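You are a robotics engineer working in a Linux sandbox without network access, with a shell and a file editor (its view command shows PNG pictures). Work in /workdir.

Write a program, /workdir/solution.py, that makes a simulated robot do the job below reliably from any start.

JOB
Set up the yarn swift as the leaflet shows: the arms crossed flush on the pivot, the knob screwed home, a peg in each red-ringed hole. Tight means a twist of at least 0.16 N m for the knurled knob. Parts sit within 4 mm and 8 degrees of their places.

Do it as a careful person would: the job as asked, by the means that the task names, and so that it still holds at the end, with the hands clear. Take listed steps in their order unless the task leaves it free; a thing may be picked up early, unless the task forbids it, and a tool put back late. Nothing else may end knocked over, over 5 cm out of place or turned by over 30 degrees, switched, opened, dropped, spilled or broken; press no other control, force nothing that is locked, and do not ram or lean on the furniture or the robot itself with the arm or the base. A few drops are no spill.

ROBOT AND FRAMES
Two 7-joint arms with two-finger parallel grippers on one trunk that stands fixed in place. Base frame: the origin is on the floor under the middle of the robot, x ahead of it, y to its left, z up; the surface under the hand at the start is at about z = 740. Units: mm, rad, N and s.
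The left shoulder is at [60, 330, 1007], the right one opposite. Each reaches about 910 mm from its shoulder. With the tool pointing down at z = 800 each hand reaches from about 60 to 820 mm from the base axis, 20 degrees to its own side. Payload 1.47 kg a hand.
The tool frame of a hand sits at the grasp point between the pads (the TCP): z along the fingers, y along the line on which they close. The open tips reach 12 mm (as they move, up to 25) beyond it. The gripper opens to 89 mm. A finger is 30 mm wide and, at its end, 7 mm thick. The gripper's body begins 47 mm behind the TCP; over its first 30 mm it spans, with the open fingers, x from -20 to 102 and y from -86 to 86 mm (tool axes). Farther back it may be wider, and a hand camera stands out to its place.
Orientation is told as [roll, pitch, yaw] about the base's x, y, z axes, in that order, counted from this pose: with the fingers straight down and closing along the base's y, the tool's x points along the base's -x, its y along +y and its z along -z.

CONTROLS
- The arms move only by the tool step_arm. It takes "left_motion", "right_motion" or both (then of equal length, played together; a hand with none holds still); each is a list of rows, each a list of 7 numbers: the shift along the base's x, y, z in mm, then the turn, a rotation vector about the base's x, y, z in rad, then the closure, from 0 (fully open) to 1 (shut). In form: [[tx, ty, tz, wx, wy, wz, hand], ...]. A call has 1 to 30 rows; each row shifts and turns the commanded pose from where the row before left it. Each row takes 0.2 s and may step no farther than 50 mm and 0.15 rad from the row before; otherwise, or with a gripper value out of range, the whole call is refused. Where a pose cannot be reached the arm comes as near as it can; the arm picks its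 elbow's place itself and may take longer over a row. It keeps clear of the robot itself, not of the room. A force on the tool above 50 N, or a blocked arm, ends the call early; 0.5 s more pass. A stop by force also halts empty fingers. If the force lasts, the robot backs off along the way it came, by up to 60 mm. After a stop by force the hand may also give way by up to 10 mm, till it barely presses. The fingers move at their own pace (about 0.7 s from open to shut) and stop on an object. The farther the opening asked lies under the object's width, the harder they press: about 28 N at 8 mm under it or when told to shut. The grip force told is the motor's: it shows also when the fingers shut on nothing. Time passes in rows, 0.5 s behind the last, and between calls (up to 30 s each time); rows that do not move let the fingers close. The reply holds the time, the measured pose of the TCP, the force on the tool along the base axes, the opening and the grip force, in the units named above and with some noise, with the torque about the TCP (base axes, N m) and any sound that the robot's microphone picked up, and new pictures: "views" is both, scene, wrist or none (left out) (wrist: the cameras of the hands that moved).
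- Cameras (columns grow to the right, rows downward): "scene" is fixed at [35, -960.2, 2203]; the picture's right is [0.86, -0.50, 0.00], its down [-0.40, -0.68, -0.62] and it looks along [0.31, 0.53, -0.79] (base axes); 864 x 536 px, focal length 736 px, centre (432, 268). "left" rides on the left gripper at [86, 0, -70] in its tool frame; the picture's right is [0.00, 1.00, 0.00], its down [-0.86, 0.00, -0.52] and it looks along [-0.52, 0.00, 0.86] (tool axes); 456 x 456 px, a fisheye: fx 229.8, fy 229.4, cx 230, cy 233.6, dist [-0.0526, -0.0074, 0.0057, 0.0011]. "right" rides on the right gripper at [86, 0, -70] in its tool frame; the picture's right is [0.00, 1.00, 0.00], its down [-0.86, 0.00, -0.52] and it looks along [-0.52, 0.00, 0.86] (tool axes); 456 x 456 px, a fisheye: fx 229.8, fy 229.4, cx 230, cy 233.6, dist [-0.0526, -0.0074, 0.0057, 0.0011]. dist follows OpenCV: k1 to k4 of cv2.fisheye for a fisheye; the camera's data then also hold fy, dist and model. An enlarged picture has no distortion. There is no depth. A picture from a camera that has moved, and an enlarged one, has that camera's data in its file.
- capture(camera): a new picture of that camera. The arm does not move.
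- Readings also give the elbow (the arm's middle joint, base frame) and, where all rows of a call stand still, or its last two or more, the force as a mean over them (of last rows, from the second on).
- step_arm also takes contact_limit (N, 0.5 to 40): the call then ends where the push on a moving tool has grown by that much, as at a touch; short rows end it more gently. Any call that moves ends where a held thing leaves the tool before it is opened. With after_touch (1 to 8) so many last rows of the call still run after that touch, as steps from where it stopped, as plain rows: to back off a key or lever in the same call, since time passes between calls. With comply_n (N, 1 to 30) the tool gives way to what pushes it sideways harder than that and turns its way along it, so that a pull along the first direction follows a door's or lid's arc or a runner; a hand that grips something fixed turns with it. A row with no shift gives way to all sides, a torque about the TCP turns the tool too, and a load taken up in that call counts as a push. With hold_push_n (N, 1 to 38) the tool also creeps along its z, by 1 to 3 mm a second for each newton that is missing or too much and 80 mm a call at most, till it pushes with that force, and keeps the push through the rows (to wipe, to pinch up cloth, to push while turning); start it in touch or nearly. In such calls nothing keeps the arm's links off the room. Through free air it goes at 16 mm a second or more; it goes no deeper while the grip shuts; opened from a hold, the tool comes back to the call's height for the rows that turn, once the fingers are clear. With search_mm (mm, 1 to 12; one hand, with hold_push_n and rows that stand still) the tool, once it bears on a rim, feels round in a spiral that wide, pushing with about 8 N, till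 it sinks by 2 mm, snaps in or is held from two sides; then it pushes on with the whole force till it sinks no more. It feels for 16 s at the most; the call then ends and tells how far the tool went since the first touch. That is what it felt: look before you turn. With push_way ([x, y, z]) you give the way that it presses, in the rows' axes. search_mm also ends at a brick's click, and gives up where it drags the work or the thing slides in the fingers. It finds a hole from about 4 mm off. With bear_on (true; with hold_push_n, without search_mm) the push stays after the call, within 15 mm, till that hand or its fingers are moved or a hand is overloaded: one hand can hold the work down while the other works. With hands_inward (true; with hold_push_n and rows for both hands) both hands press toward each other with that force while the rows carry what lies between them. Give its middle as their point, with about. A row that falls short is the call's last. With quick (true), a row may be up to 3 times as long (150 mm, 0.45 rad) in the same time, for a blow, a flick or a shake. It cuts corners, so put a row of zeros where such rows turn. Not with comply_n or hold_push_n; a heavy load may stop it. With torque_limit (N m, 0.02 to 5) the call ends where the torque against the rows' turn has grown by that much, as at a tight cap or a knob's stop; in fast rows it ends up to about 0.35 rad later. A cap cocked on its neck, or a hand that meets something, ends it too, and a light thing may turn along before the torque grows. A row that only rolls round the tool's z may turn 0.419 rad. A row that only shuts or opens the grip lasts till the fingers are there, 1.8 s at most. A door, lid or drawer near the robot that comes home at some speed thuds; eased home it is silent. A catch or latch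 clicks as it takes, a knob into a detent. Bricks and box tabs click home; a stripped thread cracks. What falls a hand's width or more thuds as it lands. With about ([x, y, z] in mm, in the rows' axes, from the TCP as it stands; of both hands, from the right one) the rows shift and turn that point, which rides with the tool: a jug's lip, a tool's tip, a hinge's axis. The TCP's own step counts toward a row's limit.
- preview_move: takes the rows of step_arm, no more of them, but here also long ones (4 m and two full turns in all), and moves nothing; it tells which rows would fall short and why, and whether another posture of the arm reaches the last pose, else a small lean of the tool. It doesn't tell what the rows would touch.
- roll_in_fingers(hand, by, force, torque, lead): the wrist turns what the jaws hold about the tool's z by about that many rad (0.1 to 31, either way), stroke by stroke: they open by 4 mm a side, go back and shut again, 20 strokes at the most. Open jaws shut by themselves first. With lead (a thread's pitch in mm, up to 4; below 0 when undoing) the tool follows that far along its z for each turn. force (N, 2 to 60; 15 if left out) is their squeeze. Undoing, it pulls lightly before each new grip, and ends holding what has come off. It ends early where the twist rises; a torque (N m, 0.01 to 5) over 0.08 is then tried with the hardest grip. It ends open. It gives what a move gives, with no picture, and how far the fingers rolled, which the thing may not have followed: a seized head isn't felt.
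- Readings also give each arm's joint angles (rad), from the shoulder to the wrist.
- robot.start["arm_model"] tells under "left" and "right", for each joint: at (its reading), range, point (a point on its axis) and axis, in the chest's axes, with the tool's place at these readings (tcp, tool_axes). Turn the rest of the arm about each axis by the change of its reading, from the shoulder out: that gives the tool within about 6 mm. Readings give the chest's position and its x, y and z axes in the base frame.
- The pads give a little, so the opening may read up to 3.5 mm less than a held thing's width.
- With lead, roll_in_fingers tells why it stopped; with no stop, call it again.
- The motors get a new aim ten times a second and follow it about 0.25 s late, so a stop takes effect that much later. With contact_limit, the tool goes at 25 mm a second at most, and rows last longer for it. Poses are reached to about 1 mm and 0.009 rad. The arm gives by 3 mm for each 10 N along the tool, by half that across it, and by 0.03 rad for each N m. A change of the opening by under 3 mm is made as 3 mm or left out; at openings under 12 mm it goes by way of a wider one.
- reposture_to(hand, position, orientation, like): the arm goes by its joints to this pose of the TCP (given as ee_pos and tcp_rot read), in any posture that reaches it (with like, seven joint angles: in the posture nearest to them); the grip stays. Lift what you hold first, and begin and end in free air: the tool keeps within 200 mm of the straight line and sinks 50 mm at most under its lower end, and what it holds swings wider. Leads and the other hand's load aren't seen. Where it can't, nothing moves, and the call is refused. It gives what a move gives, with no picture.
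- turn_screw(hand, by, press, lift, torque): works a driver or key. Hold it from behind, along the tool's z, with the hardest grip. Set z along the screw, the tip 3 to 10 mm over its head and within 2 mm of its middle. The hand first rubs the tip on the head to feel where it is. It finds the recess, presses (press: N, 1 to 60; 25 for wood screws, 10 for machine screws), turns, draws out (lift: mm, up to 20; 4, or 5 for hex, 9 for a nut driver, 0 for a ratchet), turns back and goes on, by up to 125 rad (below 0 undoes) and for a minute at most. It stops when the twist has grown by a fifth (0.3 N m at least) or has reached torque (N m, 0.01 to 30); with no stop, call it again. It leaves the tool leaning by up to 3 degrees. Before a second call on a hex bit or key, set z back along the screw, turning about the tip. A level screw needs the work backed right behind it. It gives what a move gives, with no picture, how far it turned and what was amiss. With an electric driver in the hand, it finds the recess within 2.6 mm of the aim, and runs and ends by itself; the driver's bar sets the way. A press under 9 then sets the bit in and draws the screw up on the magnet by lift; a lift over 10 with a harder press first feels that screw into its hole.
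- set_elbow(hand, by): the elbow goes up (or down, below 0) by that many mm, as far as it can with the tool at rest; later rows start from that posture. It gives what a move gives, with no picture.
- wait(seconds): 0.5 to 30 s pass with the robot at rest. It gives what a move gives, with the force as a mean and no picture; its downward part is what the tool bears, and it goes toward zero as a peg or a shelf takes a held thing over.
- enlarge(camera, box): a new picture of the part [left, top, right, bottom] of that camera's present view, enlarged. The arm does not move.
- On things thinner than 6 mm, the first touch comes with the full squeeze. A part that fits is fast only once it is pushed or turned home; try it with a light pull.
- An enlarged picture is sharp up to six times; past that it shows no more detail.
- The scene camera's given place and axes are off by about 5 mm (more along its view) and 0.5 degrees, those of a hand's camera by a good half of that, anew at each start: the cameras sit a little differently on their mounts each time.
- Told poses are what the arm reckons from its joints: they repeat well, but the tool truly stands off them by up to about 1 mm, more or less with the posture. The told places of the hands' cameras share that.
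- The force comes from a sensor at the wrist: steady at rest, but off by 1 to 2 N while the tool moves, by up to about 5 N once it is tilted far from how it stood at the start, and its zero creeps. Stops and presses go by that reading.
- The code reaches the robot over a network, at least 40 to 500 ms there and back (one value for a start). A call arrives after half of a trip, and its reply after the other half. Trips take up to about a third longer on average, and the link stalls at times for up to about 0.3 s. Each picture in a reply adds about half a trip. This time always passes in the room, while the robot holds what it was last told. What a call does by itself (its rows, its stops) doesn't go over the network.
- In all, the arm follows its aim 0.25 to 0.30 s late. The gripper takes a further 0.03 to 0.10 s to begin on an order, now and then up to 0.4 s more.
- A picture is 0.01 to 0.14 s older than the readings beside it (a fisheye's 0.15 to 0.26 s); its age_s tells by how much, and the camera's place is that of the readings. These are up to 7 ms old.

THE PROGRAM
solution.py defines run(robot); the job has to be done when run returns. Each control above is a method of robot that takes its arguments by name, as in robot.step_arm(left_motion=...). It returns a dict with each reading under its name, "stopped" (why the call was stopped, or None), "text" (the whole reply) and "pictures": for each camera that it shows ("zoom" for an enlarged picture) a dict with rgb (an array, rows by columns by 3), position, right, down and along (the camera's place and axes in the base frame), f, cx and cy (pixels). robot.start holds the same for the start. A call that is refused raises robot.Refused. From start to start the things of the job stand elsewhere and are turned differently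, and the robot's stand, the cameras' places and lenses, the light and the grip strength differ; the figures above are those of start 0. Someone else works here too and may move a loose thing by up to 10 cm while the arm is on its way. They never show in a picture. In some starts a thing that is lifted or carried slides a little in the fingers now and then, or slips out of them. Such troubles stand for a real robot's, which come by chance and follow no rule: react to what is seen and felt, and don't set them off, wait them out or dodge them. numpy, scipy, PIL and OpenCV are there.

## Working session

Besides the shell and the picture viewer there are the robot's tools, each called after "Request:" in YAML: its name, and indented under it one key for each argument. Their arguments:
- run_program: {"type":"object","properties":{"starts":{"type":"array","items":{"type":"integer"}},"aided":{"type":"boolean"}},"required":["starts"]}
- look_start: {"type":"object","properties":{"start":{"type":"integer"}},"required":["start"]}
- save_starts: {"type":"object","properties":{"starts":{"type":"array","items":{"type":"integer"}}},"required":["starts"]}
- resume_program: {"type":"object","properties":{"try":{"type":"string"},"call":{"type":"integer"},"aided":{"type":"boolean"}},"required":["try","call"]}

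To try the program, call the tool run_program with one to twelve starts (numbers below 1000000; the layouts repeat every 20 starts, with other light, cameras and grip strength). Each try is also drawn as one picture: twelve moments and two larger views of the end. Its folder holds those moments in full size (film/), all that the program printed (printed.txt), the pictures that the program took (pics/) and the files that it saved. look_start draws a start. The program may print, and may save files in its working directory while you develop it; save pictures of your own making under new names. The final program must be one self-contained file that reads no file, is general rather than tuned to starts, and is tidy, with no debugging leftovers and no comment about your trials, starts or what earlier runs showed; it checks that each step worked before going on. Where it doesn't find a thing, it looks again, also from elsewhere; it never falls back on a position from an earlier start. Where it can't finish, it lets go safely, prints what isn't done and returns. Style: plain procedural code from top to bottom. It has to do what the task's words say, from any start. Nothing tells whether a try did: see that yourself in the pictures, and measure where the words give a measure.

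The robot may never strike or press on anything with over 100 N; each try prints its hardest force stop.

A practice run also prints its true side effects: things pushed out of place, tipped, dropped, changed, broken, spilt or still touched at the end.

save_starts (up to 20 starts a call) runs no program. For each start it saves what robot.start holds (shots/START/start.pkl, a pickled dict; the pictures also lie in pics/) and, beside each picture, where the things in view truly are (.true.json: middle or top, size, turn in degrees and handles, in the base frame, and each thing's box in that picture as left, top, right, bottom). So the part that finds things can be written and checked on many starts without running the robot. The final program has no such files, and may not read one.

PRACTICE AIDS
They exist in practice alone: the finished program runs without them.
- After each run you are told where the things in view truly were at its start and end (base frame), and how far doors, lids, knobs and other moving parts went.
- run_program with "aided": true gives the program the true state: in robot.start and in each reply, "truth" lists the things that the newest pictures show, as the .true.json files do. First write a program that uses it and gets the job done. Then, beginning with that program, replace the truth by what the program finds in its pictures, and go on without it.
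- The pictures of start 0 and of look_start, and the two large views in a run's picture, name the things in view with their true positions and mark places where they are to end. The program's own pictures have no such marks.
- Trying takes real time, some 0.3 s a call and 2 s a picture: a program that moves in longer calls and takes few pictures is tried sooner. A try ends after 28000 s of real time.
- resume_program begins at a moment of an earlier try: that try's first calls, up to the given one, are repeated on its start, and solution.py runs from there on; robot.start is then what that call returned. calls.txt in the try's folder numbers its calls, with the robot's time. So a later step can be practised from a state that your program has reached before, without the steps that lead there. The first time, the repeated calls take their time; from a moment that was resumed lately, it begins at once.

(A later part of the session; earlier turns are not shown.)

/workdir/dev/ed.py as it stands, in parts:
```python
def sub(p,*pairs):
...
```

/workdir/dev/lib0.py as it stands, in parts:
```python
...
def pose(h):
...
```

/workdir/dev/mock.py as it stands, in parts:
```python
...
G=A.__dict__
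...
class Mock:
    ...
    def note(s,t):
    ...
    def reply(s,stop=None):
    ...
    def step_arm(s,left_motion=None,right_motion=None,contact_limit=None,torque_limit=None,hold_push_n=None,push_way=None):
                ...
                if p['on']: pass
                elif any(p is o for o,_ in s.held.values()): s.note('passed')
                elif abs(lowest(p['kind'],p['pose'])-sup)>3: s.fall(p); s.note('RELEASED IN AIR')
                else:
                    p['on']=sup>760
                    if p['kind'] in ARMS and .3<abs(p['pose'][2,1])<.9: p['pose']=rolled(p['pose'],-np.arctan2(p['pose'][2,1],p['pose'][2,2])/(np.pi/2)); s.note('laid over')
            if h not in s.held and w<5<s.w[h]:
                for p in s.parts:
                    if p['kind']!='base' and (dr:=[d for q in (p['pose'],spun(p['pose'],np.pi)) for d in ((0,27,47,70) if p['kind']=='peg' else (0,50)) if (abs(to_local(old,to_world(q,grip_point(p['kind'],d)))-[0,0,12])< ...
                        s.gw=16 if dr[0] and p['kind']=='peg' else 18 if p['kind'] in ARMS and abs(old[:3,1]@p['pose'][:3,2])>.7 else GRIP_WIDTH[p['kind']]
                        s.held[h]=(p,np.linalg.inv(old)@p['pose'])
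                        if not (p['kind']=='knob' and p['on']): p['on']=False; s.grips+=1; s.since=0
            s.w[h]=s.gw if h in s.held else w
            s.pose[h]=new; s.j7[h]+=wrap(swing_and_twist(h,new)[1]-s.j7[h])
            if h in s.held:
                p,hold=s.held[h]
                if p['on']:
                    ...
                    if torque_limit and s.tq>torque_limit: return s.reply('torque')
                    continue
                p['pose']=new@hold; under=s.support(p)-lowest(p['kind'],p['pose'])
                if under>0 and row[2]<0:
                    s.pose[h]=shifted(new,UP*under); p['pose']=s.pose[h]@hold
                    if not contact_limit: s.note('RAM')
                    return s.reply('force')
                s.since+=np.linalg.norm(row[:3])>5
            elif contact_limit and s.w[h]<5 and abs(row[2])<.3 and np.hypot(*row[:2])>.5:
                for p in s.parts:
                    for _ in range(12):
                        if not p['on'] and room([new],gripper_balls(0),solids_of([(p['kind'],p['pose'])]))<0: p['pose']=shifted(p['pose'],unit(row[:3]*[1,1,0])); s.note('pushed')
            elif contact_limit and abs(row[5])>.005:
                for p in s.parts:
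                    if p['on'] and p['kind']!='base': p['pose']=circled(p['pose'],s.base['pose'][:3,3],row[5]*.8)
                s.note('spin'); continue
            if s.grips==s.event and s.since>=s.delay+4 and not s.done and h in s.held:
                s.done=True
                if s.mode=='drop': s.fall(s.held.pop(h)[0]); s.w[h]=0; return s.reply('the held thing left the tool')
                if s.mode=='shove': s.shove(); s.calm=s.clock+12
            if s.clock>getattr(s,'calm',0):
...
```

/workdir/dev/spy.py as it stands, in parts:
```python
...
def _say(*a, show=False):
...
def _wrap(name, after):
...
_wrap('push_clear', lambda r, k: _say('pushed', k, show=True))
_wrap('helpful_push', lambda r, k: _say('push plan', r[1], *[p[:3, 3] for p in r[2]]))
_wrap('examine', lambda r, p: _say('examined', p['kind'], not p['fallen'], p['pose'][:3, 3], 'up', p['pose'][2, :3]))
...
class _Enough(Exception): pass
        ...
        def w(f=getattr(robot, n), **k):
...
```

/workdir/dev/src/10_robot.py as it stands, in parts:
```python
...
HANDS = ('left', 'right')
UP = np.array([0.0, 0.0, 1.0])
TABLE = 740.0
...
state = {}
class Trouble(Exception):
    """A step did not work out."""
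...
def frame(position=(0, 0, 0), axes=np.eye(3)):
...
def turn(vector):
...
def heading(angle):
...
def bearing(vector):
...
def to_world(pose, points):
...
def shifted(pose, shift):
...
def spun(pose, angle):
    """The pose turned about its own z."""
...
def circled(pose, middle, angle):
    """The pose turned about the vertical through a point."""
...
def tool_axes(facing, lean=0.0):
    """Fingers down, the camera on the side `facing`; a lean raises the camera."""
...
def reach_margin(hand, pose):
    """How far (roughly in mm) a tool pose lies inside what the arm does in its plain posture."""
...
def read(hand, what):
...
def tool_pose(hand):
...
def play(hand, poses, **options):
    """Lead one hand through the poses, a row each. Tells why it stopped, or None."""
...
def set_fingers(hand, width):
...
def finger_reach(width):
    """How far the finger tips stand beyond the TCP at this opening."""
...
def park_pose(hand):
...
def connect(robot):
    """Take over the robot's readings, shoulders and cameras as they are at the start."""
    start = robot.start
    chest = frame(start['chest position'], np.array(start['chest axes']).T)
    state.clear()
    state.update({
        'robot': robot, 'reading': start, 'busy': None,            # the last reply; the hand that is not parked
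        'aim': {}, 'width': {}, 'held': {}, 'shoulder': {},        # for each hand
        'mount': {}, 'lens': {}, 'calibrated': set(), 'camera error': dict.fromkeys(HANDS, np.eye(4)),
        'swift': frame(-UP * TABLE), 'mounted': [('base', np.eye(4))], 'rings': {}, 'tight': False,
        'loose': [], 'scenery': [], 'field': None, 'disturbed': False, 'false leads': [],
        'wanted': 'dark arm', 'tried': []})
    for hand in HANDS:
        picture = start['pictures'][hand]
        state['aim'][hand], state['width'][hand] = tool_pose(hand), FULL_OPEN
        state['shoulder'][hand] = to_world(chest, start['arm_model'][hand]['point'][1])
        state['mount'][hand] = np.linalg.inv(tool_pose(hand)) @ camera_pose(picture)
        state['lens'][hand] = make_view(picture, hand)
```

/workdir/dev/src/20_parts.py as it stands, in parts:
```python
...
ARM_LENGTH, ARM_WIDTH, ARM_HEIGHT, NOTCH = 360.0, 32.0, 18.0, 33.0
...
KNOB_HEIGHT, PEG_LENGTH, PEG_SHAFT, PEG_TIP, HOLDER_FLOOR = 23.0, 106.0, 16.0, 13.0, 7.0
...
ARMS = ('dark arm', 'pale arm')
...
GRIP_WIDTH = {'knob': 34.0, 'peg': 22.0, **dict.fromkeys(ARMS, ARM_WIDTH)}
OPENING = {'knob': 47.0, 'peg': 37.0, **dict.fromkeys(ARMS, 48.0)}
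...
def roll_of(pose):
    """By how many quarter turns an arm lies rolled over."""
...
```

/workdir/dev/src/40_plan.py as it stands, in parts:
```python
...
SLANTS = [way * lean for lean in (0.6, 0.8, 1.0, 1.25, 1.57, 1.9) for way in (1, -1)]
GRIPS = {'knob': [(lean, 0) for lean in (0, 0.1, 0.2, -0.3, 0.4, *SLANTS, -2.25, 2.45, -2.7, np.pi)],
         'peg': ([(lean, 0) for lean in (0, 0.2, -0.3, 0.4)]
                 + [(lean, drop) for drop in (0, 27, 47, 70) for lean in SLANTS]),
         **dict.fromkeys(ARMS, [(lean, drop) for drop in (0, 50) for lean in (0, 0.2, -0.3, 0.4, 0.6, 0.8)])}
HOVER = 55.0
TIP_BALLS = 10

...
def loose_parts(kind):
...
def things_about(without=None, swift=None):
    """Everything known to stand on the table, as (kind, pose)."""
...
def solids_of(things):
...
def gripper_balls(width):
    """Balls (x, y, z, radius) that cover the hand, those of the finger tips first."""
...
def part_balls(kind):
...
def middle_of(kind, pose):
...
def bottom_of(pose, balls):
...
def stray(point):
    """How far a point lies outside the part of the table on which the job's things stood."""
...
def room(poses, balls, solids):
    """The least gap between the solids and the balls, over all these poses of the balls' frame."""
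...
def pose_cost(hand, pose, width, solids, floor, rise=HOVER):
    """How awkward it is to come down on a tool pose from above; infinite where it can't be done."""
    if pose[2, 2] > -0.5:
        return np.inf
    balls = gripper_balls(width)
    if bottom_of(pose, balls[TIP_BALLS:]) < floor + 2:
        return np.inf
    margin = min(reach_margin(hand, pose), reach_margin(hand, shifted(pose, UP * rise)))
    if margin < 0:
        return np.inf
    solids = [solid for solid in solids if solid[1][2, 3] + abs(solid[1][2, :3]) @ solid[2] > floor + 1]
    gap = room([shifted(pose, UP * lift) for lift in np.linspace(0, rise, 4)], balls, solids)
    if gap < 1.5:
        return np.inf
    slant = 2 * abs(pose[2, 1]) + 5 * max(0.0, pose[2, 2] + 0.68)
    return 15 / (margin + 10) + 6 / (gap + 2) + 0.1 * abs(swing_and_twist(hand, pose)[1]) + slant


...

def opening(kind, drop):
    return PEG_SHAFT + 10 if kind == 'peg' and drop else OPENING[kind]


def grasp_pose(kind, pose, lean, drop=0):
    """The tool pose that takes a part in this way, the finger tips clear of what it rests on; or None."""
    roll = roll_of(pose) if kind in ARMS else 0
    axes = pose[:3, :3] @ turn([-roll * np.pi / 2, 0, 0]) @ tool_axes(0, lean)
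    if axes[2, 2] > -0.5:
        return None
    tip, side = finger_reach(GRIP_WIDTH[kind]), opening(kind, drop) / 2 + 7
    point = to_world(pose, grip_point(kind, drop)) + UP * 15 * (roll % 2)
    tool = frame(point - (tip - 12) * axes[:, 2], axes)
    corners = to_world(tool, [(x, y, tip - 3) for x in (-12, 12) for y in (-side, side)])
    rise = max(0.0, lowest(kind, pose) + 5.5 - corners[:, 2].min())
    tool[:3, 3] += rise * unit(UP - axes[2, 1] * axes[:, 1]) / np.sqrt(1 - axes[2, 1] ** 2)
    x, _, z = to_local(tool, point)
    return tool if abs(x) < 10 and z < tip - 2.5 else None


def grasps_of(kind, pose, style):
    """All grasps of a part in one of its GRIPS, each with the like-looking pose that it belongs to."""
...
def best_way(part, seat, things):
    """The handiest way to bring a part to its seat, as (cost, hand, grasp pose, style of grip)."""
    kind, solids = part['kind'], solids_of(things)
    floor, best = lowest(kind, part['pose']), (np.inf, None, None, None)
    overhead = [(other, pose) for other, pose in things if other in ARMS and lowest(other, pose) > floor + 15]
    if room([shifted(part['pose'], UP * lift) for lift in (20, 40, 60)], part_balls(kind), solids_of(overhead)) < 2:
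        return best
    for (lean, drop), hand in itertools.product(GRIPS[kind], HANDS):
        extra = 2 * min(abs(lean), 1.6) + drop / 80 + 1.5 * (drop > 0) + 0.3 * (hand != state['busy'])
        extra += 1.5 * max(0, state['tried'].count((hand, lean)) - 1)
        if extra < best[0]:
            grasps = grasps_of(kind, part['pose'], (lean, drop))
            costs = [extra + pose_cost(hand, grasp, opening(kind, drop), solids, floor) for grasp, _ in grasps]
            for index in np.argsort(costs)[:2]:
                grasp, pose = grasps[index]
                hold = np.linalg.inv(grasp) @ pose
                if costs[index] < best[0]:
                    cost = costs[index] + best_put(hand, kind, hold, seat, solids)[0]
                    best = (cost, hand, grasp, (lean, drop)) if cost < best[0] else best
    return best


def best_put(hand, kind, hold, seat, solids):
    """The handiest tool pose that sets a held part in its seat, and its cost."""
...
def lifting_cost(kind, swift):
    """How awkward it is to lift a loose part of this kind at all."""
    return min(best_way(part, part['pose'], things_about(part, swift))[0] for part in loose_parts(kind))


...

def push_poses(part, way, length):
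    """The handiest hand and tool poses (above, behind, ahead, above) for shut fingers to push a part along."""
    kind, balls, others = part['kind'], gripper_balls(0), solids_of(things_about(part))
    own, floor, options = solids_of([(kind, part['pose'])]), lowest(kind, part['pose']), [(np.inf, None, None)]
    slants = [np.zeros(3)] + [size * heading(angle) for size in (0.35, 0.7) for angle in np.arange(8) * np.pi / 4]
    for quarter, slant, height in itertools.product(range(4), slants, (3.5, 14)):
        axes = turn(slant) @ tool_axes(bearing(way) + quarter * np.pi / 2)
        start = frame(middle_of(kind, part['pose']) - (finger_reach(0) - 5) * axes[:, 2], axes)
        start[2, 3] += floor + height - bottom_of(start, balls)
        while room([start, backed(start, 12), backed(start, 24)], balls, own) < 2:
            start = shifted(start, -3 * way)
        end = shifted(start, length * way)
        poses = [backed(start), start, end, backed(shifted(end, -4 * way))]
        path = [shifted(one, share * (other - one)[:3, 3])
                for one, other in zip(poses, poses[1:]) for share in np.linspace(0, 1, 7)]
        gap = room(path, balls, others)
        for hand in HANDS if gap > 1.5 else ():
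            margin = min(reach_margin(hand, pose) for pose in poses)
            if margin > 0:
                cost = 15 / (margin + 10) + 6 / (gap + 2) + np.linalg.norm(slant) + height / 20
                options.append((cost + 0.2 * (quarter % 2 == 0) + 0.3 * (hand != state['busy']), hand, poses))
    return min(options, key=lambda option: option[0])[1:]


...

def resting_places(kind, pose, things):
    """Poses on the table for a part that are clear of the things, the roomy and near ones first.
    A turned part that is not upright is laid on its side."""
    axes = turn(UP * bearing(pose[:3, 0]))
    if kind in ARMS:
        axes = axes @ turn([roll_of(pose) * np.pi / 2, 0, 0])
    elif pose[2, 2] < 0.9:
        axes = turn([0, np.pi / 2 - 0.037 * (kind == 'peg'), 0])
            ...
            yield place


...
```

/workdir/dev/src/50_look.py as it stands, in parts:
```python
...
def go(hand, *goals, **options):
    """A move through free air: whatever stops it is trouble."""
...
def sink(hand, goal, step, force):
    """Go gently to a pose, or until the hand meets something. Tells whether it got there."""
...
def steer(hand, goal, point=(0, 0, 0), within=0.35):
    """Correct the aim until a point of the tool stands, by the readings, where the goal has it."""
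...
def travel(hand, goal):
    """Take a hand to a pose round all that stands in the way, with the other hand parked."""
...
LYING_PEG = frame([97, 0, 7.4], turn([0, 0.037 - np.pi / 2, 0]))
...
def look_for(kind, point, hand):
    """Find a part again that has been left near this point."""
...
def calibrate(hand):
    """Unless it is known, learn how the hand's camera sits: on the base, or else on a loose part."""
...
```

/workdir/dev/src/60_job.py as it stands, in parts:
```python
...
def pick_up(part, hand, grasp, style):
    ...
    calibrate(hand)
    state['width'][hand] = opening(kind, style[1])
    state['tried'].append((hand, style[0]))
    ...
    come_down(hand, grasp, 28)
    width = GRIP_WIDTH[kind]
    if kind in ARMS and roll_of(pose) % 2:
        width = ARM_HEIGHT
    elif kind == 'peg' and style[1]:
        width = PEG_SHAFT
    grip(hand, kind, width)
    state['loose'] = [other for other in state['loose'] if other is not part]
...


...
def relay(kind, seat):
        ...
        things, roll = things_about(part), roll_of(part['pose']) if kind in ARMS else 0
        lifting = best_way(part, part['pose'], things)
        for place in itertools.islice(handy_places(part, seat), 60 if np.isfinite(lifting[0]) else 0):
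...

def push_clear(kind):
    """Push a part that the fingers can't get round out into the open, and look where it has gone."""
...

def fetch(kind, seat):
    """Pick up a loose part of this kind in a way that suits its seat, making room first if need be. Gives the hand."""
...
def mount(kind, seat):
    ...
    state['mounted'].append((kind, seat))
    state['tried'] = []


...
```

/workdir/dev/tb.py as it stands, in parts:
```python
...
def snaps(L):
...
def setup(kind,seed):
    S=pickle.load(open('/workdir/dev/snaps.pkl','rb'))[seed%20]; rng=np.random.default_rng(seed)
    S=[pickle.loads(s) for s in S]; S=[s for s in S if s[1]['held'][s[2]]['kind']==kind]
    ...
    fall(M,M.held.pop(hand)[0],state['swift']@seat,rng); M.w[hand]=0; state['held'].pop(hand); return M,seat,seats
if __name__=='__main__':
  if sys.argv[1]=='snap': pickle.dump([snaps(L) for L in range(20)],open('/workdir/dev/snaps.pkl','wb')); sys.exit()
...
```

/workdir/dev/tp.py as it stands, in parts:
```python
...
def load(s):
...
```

View /workdir/dev/m.png

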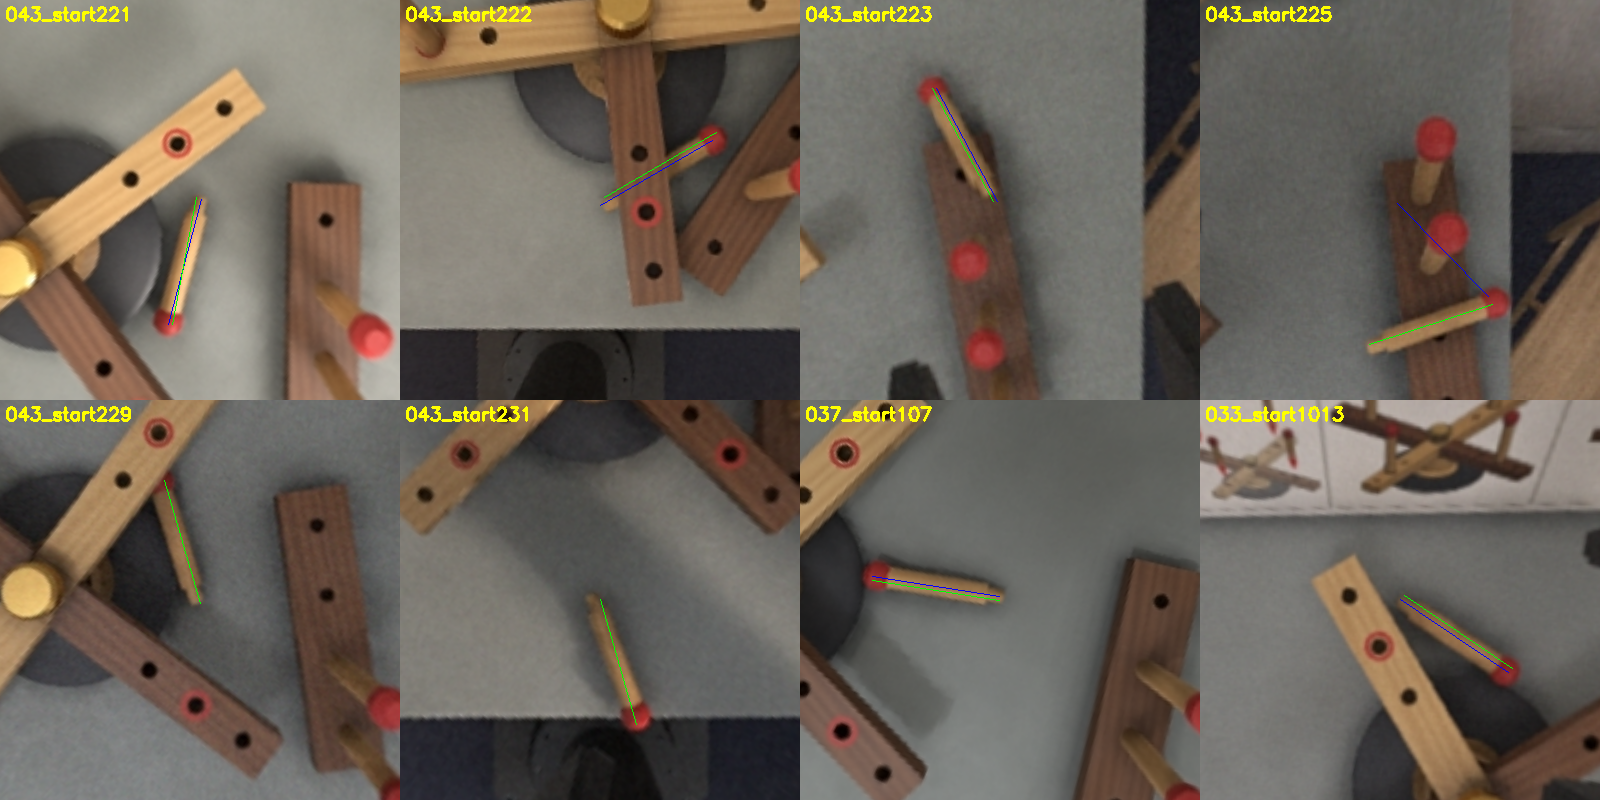

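```bash
cd /workdir/dev; export OMP_NUM_THREADS=1; python where.py 045_start251:680:566:-60 045_start252:780:631:307 045_start242:462:440:-130 045_start242:708:400:-130; ./lg.sh 045_start243 590 760 | head -40; ./lg.sh 045_start242 600 880 | head -30
```

```text
591s  fit 139 peg  0.79 d [-0.16, -2.07, -2.47] [0.78, -0.43, 0.0] at [489.53, -142.48, 747.75]
591s examined peg True [489.55, -142.49, 747.81] up [1.0, 0.0, 0.03]
596s  fit 146 peg  0.85 d [-0.87, -2.03, 0.12] [-0.21, -0.23, 0.0] at [394.45, -190.33, 747.12]
602s  grip right 21.6 [-0.1, 0.0, 0.7] [-1.74, 0.35, 2.13, 2.58, -0.43, 0.79, 0.47]
604s pick True peg right lean (0, 0) w 21.6 F 28.0 twist -0.14
610s  fit 147 peg held 0.89 d [0.16, -0.92, -0.28] [0.5, 0.12, 0.0] at [441.05, 139.76, 828.84]
620s  stop right the force on the tool changed by as mu [436.5, 145.4, 903.5]
620s  lower True at [1.42, 0.21, -2.02] F [0.0, 0.0, 1.4]
625s  fit 149 peg  0.9 d [0.65, -1.08, -0.06] [0.3, -0.17, -0.0] at [435.18, 145.76, 794.94]
625s sits peg True
630s  fit 150 peg  0.85 d [-0.73, -3.08, -0.13] [-0.17, -0.29, 0.0] at [343.68, -200.31, 746.87]
635s  grip right 21.6 [-0.2, 0.0, 0.8] [-1.84, 0.56, 2.24, 2.72, -0.58, 0.88, 0.36]
637s pick True peg right lean (0, 0) w 21.6 F 28.0 twist 0.09
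641s  fit 152 dark arm  0.9 d [0.2, -1.47, 0.5] [0.15, -0.01, -0.33] at [338.59, 70.09, 790.52]
655s  stop right the force on the tool changed by as mu [241.6, -2.8, 903.1]
655s  lower True at [0.33, 0.24, -2.44] F [-0.2, -0.3, 1.6]
660s  fit 153 peg  0.92 d [0.52, -0.67, -0.15] [0.35, -0.18, 0.0] at [241.9, -3.01, 794.85]
660s sits peg True
675s  fit 154 peg  0.75 d [0.62, 0.5, 0.52] [-0.06, 0.28, 0.0] at [490.14, -142.2, 748.05]
681s  grip left 22.0 [0.9, -0.2, -0.3] [0.43, 0.76, 0.03, 1.65, 0.91, 0.97, -2.18]
683s pick True peg left lean (-0.8, 0) w 22.0 F 28.0 twist -1.61
689s  fit 157 pale arm  0.94 d [1.34, -2.52, -0.49] [-0.01, -0.24, 0.77] at [338.38, 71.85, 790.01]
697s  stop left the force on the tool changed by as muc [428.4, -13.1, 900.3]
697s  lower True at [0.41, -0.08, -1.27] F [1.1, -1.0, 0.8]
702s  fit 158 peg  0.87 d [0.09, -0.06, 0.12] [0.04, -0.16, -0.0] at [412.9, -24.08, 795.12]
702s sits peg True
719s  fit 159 peg  0.9 d [-1.22, -1.64, -0.34] [0.04, -0.28, 0.0] at [242.57, -3.28, 794.66]
719s sits peg True
719s  fit 160 peg  0.88 d [-0.77, 0.94, 0.53] [0.06, -0.29, 0.0] at [435.76, 146.75, 795.53]
719s sits peg True
719s  fit 161 peg  0.8 d [1.18, 1.35, 0.03] [-0.0, -0.25, 0.0] at [413.5, -24.5, 795.03]
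719s sits peg True
719s  fit 162 peg  0.0 d [0.0, 0.0, 0.0] [0.0, 0.0, 0.0] at [264.54, 166.88, 795.0]
730s  fit 164 peg  0.87 d [-1.17, 0.87, -0.49] [0.19, 0.15, 0.0] at [263.17, 168.01, 794.51]
730s sits peg True
602s  fit 94 peg  0.88 d [-0.05, 0.34, -0.61] [0.17, -0.07, 0.0] at [577.81, -36.17, 794.39]
602s sits peg True
606s  fit 95 peg  0.89 d [-2.61, -0.86, -0.26] [0.01, 0.16, 0.0] at [398.17, -218.84, 746.74]
615s  grip left 21.6 [0.1, -0.2, -0.1] [-1.73, -0.79, 2.56, 1.34, 0.44, 1.14, -0.26]
617s pick True peg left lean (0, 0) w 21.6 F 27.9 twist -0.03
621s  fit 97 dark arm  0.91 d [0.44, -3.05, -0.2] [0.35, -0.18, -0.56] at [460.12, -2.28, 789.42]
634s  stop left the force on the tool changed by as muc [342.9, 29.5, 902.9]
634s  lower True at [0.19, -1.18, -2.5] F [0.0, -0.1, 1.3]
639s  fit 98 peg  0.87 d [-0.67, 0.42, -0.36] [0.1, -0.15, 0.0] at [342.64, 29.5, 794.64]
639s sits peg True
639s relayed peg False
639s push plan left [529.87, -97.6, 843.31] [549.26, -78.2, 768.16] [515.2, -86.23, 768.16] [499.69, -104.71, 843.31]
667s pushed peg
671s  fit 99 peg  0.76 d [-0.05, -1.59, -2.3] [1.04, -0.65, 0.0] at [400.96, -111.84, 748.17]
671s examined peg True [400.98, -111.76, 747.76] up [1.0, 0.0, 0.03]
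671s relayed peg False
671s push plan right [567.71, -127.75, 829.39] [531.27, -91.31, 768.21] [463.21, -107.68, 768.21] [503.54, -143.18, 829.39]
708s pushed peg
708s TROUBLE in mount no loose peg was found [382.4, -115.3, 1009.6]
841s survey 33 [461.0, -2.0] [('peg', True, 340, -105, 747)]
872s  fit 109 peg  0.99 d [-1.41, 0.86, -3.03] [6.13, -0.33, 0.0] at [337.55, -114.24, 746.35]
872s examined peg True [337.55, -114.24, 746.35] up [1.0, 0.0, 0.03]
872s relayed peg False
```

View /workdir/dev/m.png

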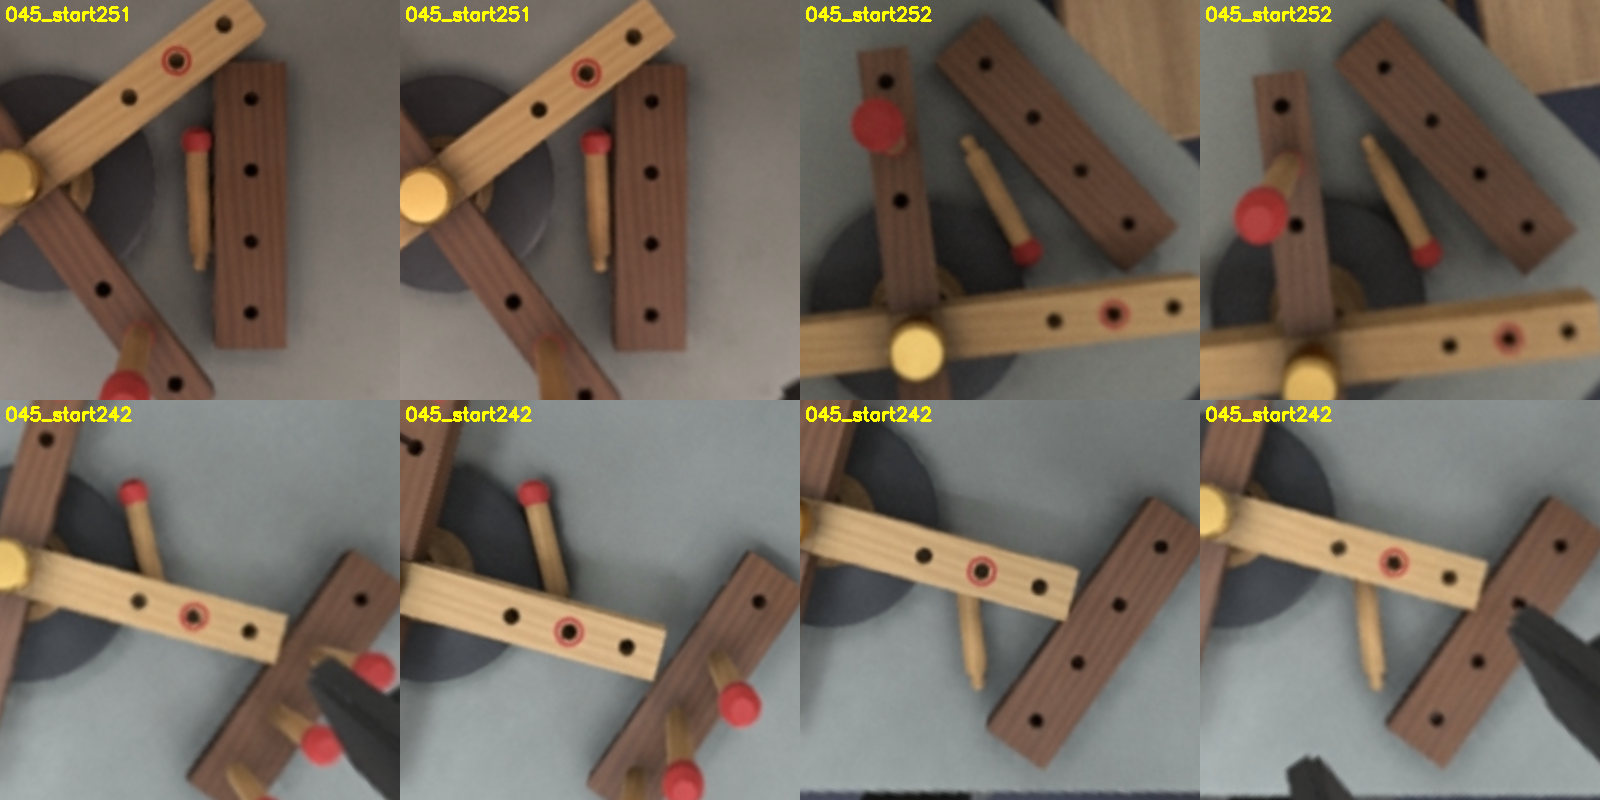

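```bash
cd /workdir/dev; export OMP_NUM_THREADS=1; cat > tb4.py <<'E'
# real fallen-peg cases rebuilt in the mock
from tb import *
CASES={252:(12,-173,(678,331),(631,307),[(535,488),(428,351),(671,383)]),251:(11,37,(512.7,-61.5),(566,-60),[(675,128),(503,152),(481,-19)]),
       242:(2,-196,(426.5,-103.5),(478,-91),[(456,119),(583,-36),(343,29)])}
def case(n):
    L,ang,tip,mid,pegs=CASES[n]; S=pickle.load(open('/workdir/dev/snaps.pkl','rb'))[L]; M,st,hand,seat,seats=pickle.loads(S[-1]); K.M=M; state.clear(); state.update(st); M.notes=[]; M.done=True
    c=M.base['pose'][:3,3]; d=np.radians(ang)-bearing(state['swift'][:3,0]); p=M.held.pop(hand)[0]; M.w[hand]=0; state['held'].pop(hand)
    for o in M.parts:
        if o['on'] and o['kind']!='base': o['pose']=circled(o['pose'],c,d)
    state['swift']=spun(state['swift'],d); on=[o for o in M.parts if o['kind']=='peg' and o['on']]; state['mounted']=[m for m in state['mounted'] if m[0]!='peg']
    for o,xy in zip(on,pegs):
        s=min(seats,key=lambda s:np.linalg.norm((state['swift']@s)[:2,3]-xy)); o['pose']=state['swift']@s; state['mounted'].append(('peg',s))
    p['pose']=frame([*tip,747.4],turn(UP*bearing(np.subtract(tip,mid)))@LYING_PEG[:3,:3]); M.pose[hand]=park_pose(hand); M.j7[hand]=0; state['reading']=M.reply(); state['aim'][hand]=M.pose[hand]
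    return M,seats
if __name__=='__main__':
  for n in map(int,sys.argv[1:]):
    M,seats=case(n); G['recover'](); part=loose_parts('peg')[0]; G['examine'](part); print(n,part['pose'][:3,3].round())
    for a in (0,.3,.6,-.3,-.6):
        sw=spun(state['swift'],a); things=things_about(part,sw); rows=[]
        for style in GRIPS['peg']:
            for g,_ in grasps_of('peg',part['pose'],style):
                balls=gripper_balls(opening('peg',style[1])); poses=[shifted(g,UP*l) for l in np.linspace(0,55,4)]
                gaps=[(room(poses,balls,solids_of([t])),t[0]) for t in things]
                rows.append((min(gaps)[0].round(1),min(gaps)[1],style,round(g[2,1],1),[int(min(reach_margin(h,g),reach_margin(h,poses[-1]))) for h in HANDS],round(bottom_of(g,balls[TIP_BALLS:])-740)))
        rows=[r for r in rows if max(r[4])>0 and r[5]>=2]; rows.sort(key=lambda r:-r[0]); print(' ',a,*[tuple(x if not isinstance(x,np.floating) else float(x) for x in r) for r in rows[:3]])
E
python tb4.py 252 251 242
```

```text
252 [678. 331. 747.]
  0 (-1.9, 'base', (1.57, 27), 0.2, [10, -118], 16) (-1.9, 'base', (-1.57, 27), -0.2, [112, -118], 16) (-3.1, 'base', (-1.25, 47), -0.0, [3, -79], 17)
  0.3 (-1.2, 'base', (-1.9, 47), -0.0, [48, -238], 17) (-1.9, 'base', (1.57, 27), 0.2, [10, -118], 16) (-1.9, 'base', (-1.57, 27), -0.2, [112, -118], 16)
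  0.6 (-3.4, 'holder', (-1.9, 70), -0.0, [28, -260], 17) (-3.5, 'holder', (-1.57, 70), -0.0, [93, -176], 17) (-7.5, 'pale arm', (-1.9, 47), -0.0, [48, -238], 17)
  -0.3 (0.6, 'base', (1.57, 0), 0.2, [15, -92], 17) (-1.9, 'peg', (-1.57, 0), -0.2, [103, -92], 17) (-1.9, 'base', (1.57, 27), 0.2, [10, -118], 16)
  -0.6 (-7.3, 'pale arm', (-1.0, 0), -0.0, [6, 9], 17) (-10.4, 'peg', (1.57, 0), 0.2, [15, -92], 17) (-11.7, 'pale arm', (-0.8, 27), -0.0, [30, 10], 14)
251 [513. -62. 747.]
  0 (-5.0, 'holder', (1.57, 27), 0.2, [66, 104], 16) (-7.0, 'holder', (1.57, 0), -0.2, [10, 61], 17) (-7.0, 'holder', (-1.57, 0), 0.2, [10, -38], 17)
  0.3 (-7.0, 'holder', (1.57, 0), 0.0, [45, 81], 17) (-7.0, 'holder', (1.57, 0), -0.2, [10, 61], 17) (-7.0, 'holder', (-1.57, 0), 0.2, [10, -38], 17)
  0.6 (-4.5, 'holder', (1.57, 0), 0.2, [76, 81], 17) (-7.0, 'holder', (1.25, 0), 0.0, [-24, 27], 18) (-7.0, 'holder', (1.57, 0), -0.2, [10, 61], 17)
  -0.3 (-7.0, 'holder', (1.57, 27), -0.2, [30, 49], 16) (-7.0, 'holder', (-1.57, 27), 0.2, [30, -35], 16) (-7.0, 'holder', (1.9, 27), 0.0, [33, -9], 17)
  -0.6 (-7.0, 'holder', (1.25, 0), 0.0, [-24, 27], 18) (-7.0, 'holder', (1.25, 70), 0.0, [32, 91], 17) (-7.0, 'holder', (-1.25, 70), -0.0, [20, -22], 17)
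242 [ 426. -104.  747.]
  0 (0.6, 'base', (1.57, 0), -0.2, [52, 36], 17) (0.6, 'base', (-1.57, 0), 0.2, [52, -77], 17) (-2.3, 'base', (1.57, 27), -0.2, [65, 26], 16)
  0.3 (0.6, 'base', (1.57, 0), -0.2, [52, 36], 17) (0.6, 'base', (-1.57, 0), 0.2, [52, -77], 17) (-4.5, 'base', (1.25, 0), 0.0, [48, 111], 18)
  0.6 (-4.3, 'base', (1.0, 0), 0.0, [6, 47], 17) (-4.3, 'base', (-1.0, 0), -0.0, [6, -67], 17) (-4.5, 'base', (1.25, 0), 0.0, [48, 111], 18)
  -0.3 (-2.3, 'base', (-1.57, 27), 0.2, [65, -75], 16) (-4.5, 'base', (-1.57, 47), -0.0, [75, -50], 17) (-4.5, 'base', (-1.25, 70), -0.0, [84, -56], 17)
  -0.6 (-4.5, 'base', (-1.57, 70), -0.0, [70, -47], 17) (-4.5, 'base', (1.9, 70), 0.0, [48, -34], 17) (-7.9, 'dark arm', (-1.9, 27), -0.0, [49, -41], 17)
```

```bash
cd /workdir/dev; export OMP_NUM_THREADS=1; cp -r src src_v3; grep -n "opening(" src/*.py | cut -c1-170; python - <<'E'
from ed import sub
import re
p='/workdir/dev/src/40_plan.py'; s=open(p).read()
a,b=s.index('def push_poses('),s.index('def resting_places(')
s=s[:a]+'''def helpful_drag(kind):
    """A loose part of this kind, and the hand, tool pose and shift with which shut fingers,
    set on top of it, draw it out to where there is more room."""
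    options, balls = [], part_balls(kind)
    for part in loose_parts(kind):
        pose, solids = part['pose'], solids_of(things_about(part))
        top = to_world(pose, balls[-1, :3]) + UP * (balls[-1, 3] + 3)
        rolls = kind not in ARMS and abs(pose[2, 2]) < 0.9
        for angle in np.array((-2, 2) if rolls else range(8)) * np.pi / 4:
            shift = DRAG * heading(bearing(pose[:3, 2]) + angle)
            gain = room([shifted(pose, shift / 2)], balls, solids) - 5 * stray(top + shift)
            for facing, lean, hand in itertools.product(np.arange(8) * np.pi / 4, (0, 0.25), HANDS):
                axes = tool_axes(bearing(shift) + facing, lean)
                press = frame(top - finger_reach(0) * axes[:, 2] + UP * 15 * lean, axes)
                cost = sum(pose_cost(hand, end, 0, solids, TABLE) for end in (press, shifted(press, shift)))
                options.append((cost + 8 * lean + 3 * abs(np.sin(facing)) - gain, part, hand, press, shift))
    best = min(options, key=lambda option: option[0])
    if not np.isfinite(best[0]):
        raise Trouble(f'no hand can bring the {kind} to its place')
    return best[1:]


'''+s[b:]
open(p,'w').write(s)
sub('40_plan.py',"HOVER = 55.0\n","HOVER, DRAG = 55.0, 26.0\n",
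"for drop in (0, 27, 47, 70) for lean","for drop in (0, 25, 40, 55, 70) for lean",
"""def opening(kind, drop):
    return PEG_SHAFT + 10 if kind == 'peg' and drop else OPENING[kind]
""","""def grip_width(kind, drop):
    return PEG_SHAFT if kind == 'peg' and drop else GRIP_WIDTH[kind]


def opening(kind, lean, drop):
    \"\"\"How far the fingers open for a grip: only just enough for a peg that may lie in a tight place.\"\"\"
    return grip_width(kind, drop) + 4.5 if kind == 'peg' and lean in SLANTS else OPENING[kind]
""","opening(kind, drop) / 2","opening(kind, lean, drop) / 2",
"""            costs = [extra + pose_cost(hand, grasp, opening(kind, drop), solids, floor) for grasp, _ in grasps]""",
"""            costs = [extra + pose_cost(hand, grasp, opening(kind, lean, drop), solids, floor) for grasp, _ in grasps]""")
p='/workdir/dev/src/60_job.py'; s=open(p).read()
a,b=s.index('def push_clear('),s.index('def fetch(')
s=s[:a]+'''def drag_clear(kind):
    """Press lightly on a part that the fingers can't get round, draw it aside, and look where it has gone."""
    part, hand, press, shift = helpful_drag(kind)
    calibrate(hand)
    travel(hand, shifted(press, UP * HOVER))
    set_fingers(hand, 0)
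    go(hand, shifted(press, UP * 5), step=12)
    steer(hand, shifted(press, UP * 5), within=0.8)
    if not sink(hand, shifted(state['aim'][hand], UP * -16), 1.5, 3):
        stroke = [shifted(state['aim'][hand], share * shift) for share in np.linspace(0, 1, 20)]
        play(hand, stroke, hold_push_n=4, push_way=[0, 0, -1])
    state['aim'][hand] = tool_pose(hand)
    go(hand, shifted(state['aim'][hand], UP * HOVER), step=12)
    state['loose'] = [other for other in state['loose'] if other is not part]
    look_for(kind, middle_of(kind, part['pose']), hand)


'''+s[b:]
open(p,'w').write(s)
sub('60_job.py',"push_clear(kind)","drag_clear(kind)","opening(kind, style[1])","opening(kind, *style)",
"""    width = GRIP_WIDTH[kind]
    if kind in ARMS and roll_of(pose) % 2:
        width = ARM_HEIGHT
    elif kind == 'peg' and style[1]:
        width = PEG_SHAFT
""","""    width = ARM_HEIGHT if kind in ARMS and roll_of(pose) % 2 else grip_width(kind, style[1])
""")
s=open('mock.py').read()
a,b=s.index("            elif contact_limit and s.w[h]<5"),s.index("            elif contact_limit and abs(row[5])>.005:")
s=s[:a]+"""            elif s.w[h]<5 and (contact_limit or hold_push_n):
                for p in s.parts:
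                    if not p['on'] and room([new],gripper_balls(0),solids_of([(p['kind'],p['pose'])]))<(3 if hold_push_n else 0):
                        if contact_limit: return s.reply('force')
                        p['pose']=shifted(p['pose'],row[:3]*[.5,.5,0]); s.note('dragged')
"""+s[b:]
s=s.replace("(0,27,47,70)","(0,25,40,55,70)")
open('mock.py','w').write(s)
s=open('spy.py').read().replace("push_clear","drag_clear").replace("_wrap('helpful_push', lambda r, k: _say('push plan', r[1], *[p[:3, 3] for p in r[2]]))","_wrap('helpful_drag', lambda r, k: _say('drag plan', r[1], r[2][:3, 3], r[2][:3, 0], r[3]))")
open('spy.py','w').write(s)
s=open('tb3.py').read().replace("push_clear","drag_clear"); open('tb3.py','w').write(s)
s=open('tb4.py').read().replace("opening('peg',style[1])","opening('peg',*style)").replace("    for a in (0,.3","    if '-r' in sys.argv:\n        import tb3x\n    for a in (0,.3") ; 
s=s[:s.index("if __name__")]+'''if __name__=='__main__':
  def tr(name):
    f=G[name]
    def g(*a,**k):
        r=f(*a,**k); print('  ',name,r if isinstance(r,(bool,float,int)) else '',a[3] if name=='pick_up' else '',[middle_of('peg',q['pose'])[:2].round().tolist() for q in K.M.parts if q['kind']=='peg' and not q['on']],flush=True); return r
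    G[name]=g
  for n in ('relay','helpful_spin','drag_clear','pick_up'): tr(n)
  for n in map(int,sys.argv[1:]):
    M,seats=case(n); G['recover'](); print(n)
    try: G['mount']('peg',G['empty_seats'](seats)[0])
    except Trouble as e: print(e)
    print(M.notes)
'''
open('tb4.py','w').write(s)
E
(python tb4.py 252 242 & python tb4.py 251 > /tmp/a.txt; wait; cat /tmp/a.txt)
```

```text
src/40_plan.py:135:def opening(kind, drop):
src/40_plan.py:145:    tip, side = finger_reach(GRIP_WIDTH[kind]), opening(kind, drop) / 2 + 7
src/40_plan.py:172:            costs = [extra + pose_cost(hand, grasp, opening(kind, drop), solids, floor) for grasp, _ in grasps]
src/60_job.py:35:    state['width'][hand] = opening(kind, style[1])
252
   relay False  [[631.0, 307.0]]
   helpful_spin 0  [[631.0, 307.0]]
no hand can bring the peg to its place
[]
242
   relay False  [[478.0, -91.0]]
   helpful_spin 0  [[478.0, -91.0]]
   drag_clear   [[481.0, -104.0]]
   relay False  [[481.0, -104.0]]
   helpful_spin 1.3499999999999999  [[481.0, -104.0]]
   relay False  [[481.0, -104.0]]
   helpful_spin -0.9  [[481.0, -104.0]]
   relay False  [[481.0, -104.0]]
   helpful_spin 1.3499999999999999  [[481.0, -104.0]]
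   relay False  [[481.0, -104.0]]
   helpful_spin -0.9  [[481.0, -104.0]]
   relay False  [[481.0, -104.0]]
   helpful_spin -0.3  [[481.0, -104.0]]
   pick_up True (1.57, 0) [[481.0, -104.0]]
   relay True  [[480.0, -160.0]]
   pick_up True (0.8, 0) [[480.0, -160.0]]
['dragged', 'spin']
251
   relay False  [[566.0, -60.0]]
   helpful_spin 0  [[566.0, -60.0]]
   drag_clear   [[566.0, -73.0]]
   relay False  [[566.0, -73.0]]
   helpful_spin 0  [[566.0, -73.0]]
   drag_clear   [[566.0, -60.0]]
   relay False  [[566.0, -60.0]]
   helpful_spin 0  [[566.0, -60.0]]
   drag_clear   [[566.0, -73.0]]
   relay False  [[566.0, -73.0]]
   helpful_spin 0  [[566.0, -73.0]]
   drag_clear   [[566.0, -60.0]]
   relay False  [[566.0, -60.0]]
   helpful_spin 0  [[566.0, -60.0]]
   drag_clear   [[566.0, -73.0]]
   relay False  [[566.0, -73.0]]
   helpful_spin 0  [[566.0, -73.0]]
   drag_clear   [[566.0, -60.0]]
   relay False  [[566.0, -60.0]]
   helpful_spin 0  [[566.0, -60.0]]
   drag_clear   [[566.0, -73.0]]
   relay False  [[566.0, -73.0]]
   helpful_spin 0  [[566.0, -73.0]]
   drag_clear   [[566.0, -60.0]]
   relay False  [[566.0, -60.0]]
   helpful_spin 0  [[566.0, -60.0]]
   drag_clear   [[566.0, -73.0]]
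   relay False  [[566.0, -73.0]]
   helpful_spin 0  [[566.0, -73.0]]
   drag_clear   [[566.0, -60.0]]
   relay False  [[566.0, -60.0]]
   helpful_spin 0  [[566.0, -60.0]]
   drag_clear   [[566.0, -73.0]]
   relay False  [[566.0, -73.0]]
   helpful_spin 0  [[566.0, -73.0]]
   drag_clear   [[566.0, -60.0]]
the peg could not be picked up
['dragged']
```

```bash
cd /workdir/dev; export OMP_NUM_THREADS=1; cat > tb5.py <<'E'
from tb4 import *
for n in map(int,sys.argv[1:]):
    M,seats=case(n); G['recover'](); part=loose_parts('peg')[0]; G['examine'](part); print(n,part['pose'][:3,3].round())
    for a in (0,.15,.3,.6,-.15,-.3,-.6):
        sw=spun(state['swift'],a); things=things_about(part,sw); rows=[]
        for style in GRIPS['peg']:
            for g,_ in grasps_of('peg',part['pose'],style):
                balls=gripper_balls(opening('peg',*style)); poses=[shifted(g,UP*l) for l in np.linspace(0,55,4)]
                gap,t=min([(room(poses,balls,solids_of([t])),t) for t in things],key=lambda o:o[0])
                b=int(np.argmin([room(poses,balls[i:i+1],solids_of([t])) for i in range(len(balls))])) if gap>-4 else -1
                rows.append((round(float(gap),1),t[0],b,style,round(float(g[2,1]),1),max(int(min(reach_margin(h,g),reach_margin(h,poses[-1]))) for h in HANDS),round(bottom_of(g,balls[TIP_BALLS:])-740)))
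        rows=[r for r in rows if r[5]>0 and r[6]>=2]; rows.sort(key=lambda r:-r[0]); print(' ',a,*[r[:6] for r in rows[:3]])
E
python tb5.py 252 & python tb5.py 242 > /tmp/a.txt; wait; cat /tmp/a.txt
```

```text
252 [678. 331. 747.]
  0 (0.7, 'dark arm', 18, (-1.25, 55), -0.0, 5) (0.7, 'dark arm', 18, (-1.57, 55), -0.0, 87) (-0.7, 'holder', 9, (-1.25, 70), -0.0, 9)
  0.15 (2.3, 'base', 6, (-1.25, 55), -0.0, 5) (1.2, 'holder', 13, (-1.57, 55), -0.0, 87) (-0.7, 'holder', 9, (-1.25, 70), -0.0, 9)
  0.3 (2.3, 'base', 9, (1.25, 55), 0.0, 5) (2.3, 'base', 6, (-1.25, 55), -0.0, 5) (1.2, 'holder', 13, (-1.57, 55), -0.0, 87)
  0.6 (-1.6, 'holder', 13, (-1.57, 70), -0.0, 93) (-1.9, 'holder', 13, (-1.9, 70), -0.0, 28) (-2.1, 'pale arm', 11, (-1.57, 55), 0.2, 64)
  -0.15 (-1.7, 'holder', 10, (1.57, 55), 0.2, 5) (-1.7, 'holder', 13, (-1.57, 55), -0.2, 92) (-1.8, 'base', 5, (1.57, 40), 0.2, 8)
  -0.3 (-1.8, 'base', 5, (1.57, 40), 0.2, 8) (-1.8, 'base', 0, (-1.57, 40), -0.2, 105) (-2.2, 'base', 1, (1.57, 0), 0.2, 15)
  -0.6 (-7.3, 'pale arm', -1, (-1.0, 0), -0.0, 9) (-10.5, 'peg', -1, (1.57, 0), 0.2, 15) (-12.0, 'peg', -1, (-0.8, 40), -0.0, 28)
242 [ 426. -104.  747.]
  0 (-2.2, 'base', 0, (1.57, 0), -0.2, 52) (-2.2, 'base', 5, (-1.57, 0), 0.2, 52) (-3.5, 'base', 0, (1.57, 25), -0.2, 64)
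  0.15 (-2.2, 'base', 0, (1.57, 0), -0.2, 52) (-2.2, 'base', 5, (-1.57, 0), 0.2, 52) (-3.5, 'base', 0, (1.57, 25), -0.2, 64)
  0.3 (-2.2, 'base', 0, (1.57, 0), -0.2, 52) (-2.2, 'base', 5, (-1.57, 0), 0.2, 52) (-3.8, 'base', 2, (1.25, 0), 0.0, 111)
  0.6 (-3.6, 'base', 2, (1.0, 0), 0.0, 47) (-3.6, 'base', 3, (-1.0, 0), -0.0, 6) (-3.8, 'base', 2, (1.25, 0), 0.0, 111)
  -0.15 (-2.2, 'base', 0, (1.57, 0), -0.2, 52) (-2.2, 'base', 5, (-1.57, 0), 0.2, 52) (-3.5, 'base', 5, (-1.57, 25), 0.2, 64)
  -0.3 (-3.5, 'base', 5, (-1.57, 25), 0.2, 64) (-3.5, 'base', 5, (-1.57, 40), 0.2, 71) (-3.5, 'base', 5, (-1.57, 55), 0.2, 78)
  -0.6 (-4.5, 'base', -1, (-1.57, 55), -0.0, 74) (-4.5, 'base', -1, (-1.57, 70), -0.0, 70) (-4.5, 'base', -1, (1.9, 70), 0.0, 48)
```

```bash
cd /workdir/dev; export OMP_NUM_THREADS=1; python - <<'E'
from ed import sub
sub('10_robot.py',"'wanted': 'dark arm', 'tried': []})","'wanted': 'dark arm', 'tried': [], 'leeway': 0.0})")
sub('40_plan.py',"""balls, solids)
    if gap < 1.5:
        return np.inf
""","""balls, solids)
    if gap < 1.5 - state['leeway']:
        return np.inf
""","6 / (gap + 2) + 0.1 * abs(swing","6 / (max(gap, 1.5) + 2) + 0.5 * max(1.5 - gap, 0) + 0.1 * abs(swing",
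'''    """The handiest way to bring a part to its seat, as (cost, hand, grasp pose, style of grip)."""''',
'''    """The handiest way to bring a part to a seat, or with None just to lift it: (cost, hand, grasp, style of grip)."""''',
"cost = costs[index] + best_put(hand, kind, hold, seat, solids)[0]","cost = costs[index] + (0 if seat is None else best_put(hand, kind, hold, seat, solids)[0])",
"best_way(part, part['pose'], things_about(part, swift))","best_way(part, None, things_about(part, swift))",
"""            gain = room([shifted(pose, shift / 2)], balls, solids) - 5 * stray(top + shift)
            for facing, lean, hand in itertools.product(np.arange(8) * np.pi / 4, (0, 0.25), HANDS):
""","""            gain = room([shifted(pose, shift / 4)], balls, solids) - room([pose], balls, solids)
            if gain < 1 or stray(top + shift) > stray(top) + 10 > 40:
                continue
            for facing, lean, hand in itertools.product(np.arange(8) * np.pi / 4, (0, 0.25), HANDS):
""","options, balls = [], part_balls(kind)","options, balls = [(np.inf,)], part_balls(kind)")
sub('60_job.py',"best_way(part, part['pose'], things)","best_way(part, None, things)",
"""            else:
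                drag_clear(kind)""","""            elif not state['leeway']:
                state['leeway'] = 3.0
            else:
                drag_clear(kind)""","    state['tried'] = []\n","    state.update(tried=[], leeway=0.0)\n")
s=open('tb.py').read().replace("state.update(st); M.notes","state.update(st,leeway=0.0); M.notes"); open('tb.py','w').write(s)
s=open('tb4.py').read().replace("state.update(st); M.notes","state.update(st,leeway=0.0); M.notes"); open('tb4.py','w').write(s)
E
(python tb4.py 252 242 & python tb4.py 251 > /tmp/a.txt; wait; head -20 /tmp/a.txt)
```

```text
252
   relay False  [[631.0, 307.0]]
   helpful_spin 0  [[631.0, 307.0]]
   pick_up True (-1.25, 55) [[631.0, 307.0]]
   relay True  [[640.0, 520.0]]
   pick_up True (1.0, 0) [[640.0, 520.0]]
[]
242
   relay False  [[478.0, -91.0]]
   helpful_spin 0  [[478.0, -91.0]]
   relay False  [[478.0, -91.0]]
   helpful_spin 0  [[478.0, -91.0]]
   drag_clear   [[481.0, -104.0]]
   relay False  [[481.0, -104.0]]
   helpful_spin 1.3499999999999999  [[481.0, -104.0]]
   relay False  [[481.0, -104.0]]
   helpful_spin -0.9  [[481.0, -104.0]]
   relay False  [[481.0, -104.0]]
   helpful_spin 1.3499999999999999  [[481.0, -104.0]]
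   relay False  [[481.0, -104.0]]
   helpful_spin -0.9  [[481.0, -104.0]]
   relay False  [[481.0, -104.0]]
   helpful_spin -0.3  [[481.0, -104.0]]
   pick_up True (1.57, 0) [[481.0, -104.0]]
   relay True  [[480.0, -160.0]]
   pick_up True (0.8, 0) [[480.0, -160.0]]
['dragged', 'spin']
251
   relay False  [[566.0, -60.0]]
   helpful_spin 0  [[566.0, -60.0]]
   relay False  [[566.0, -60.0]]
   helpful_spin 0  [[566.0, -60.0]]
no hand can bring the peg to its place
[]
```

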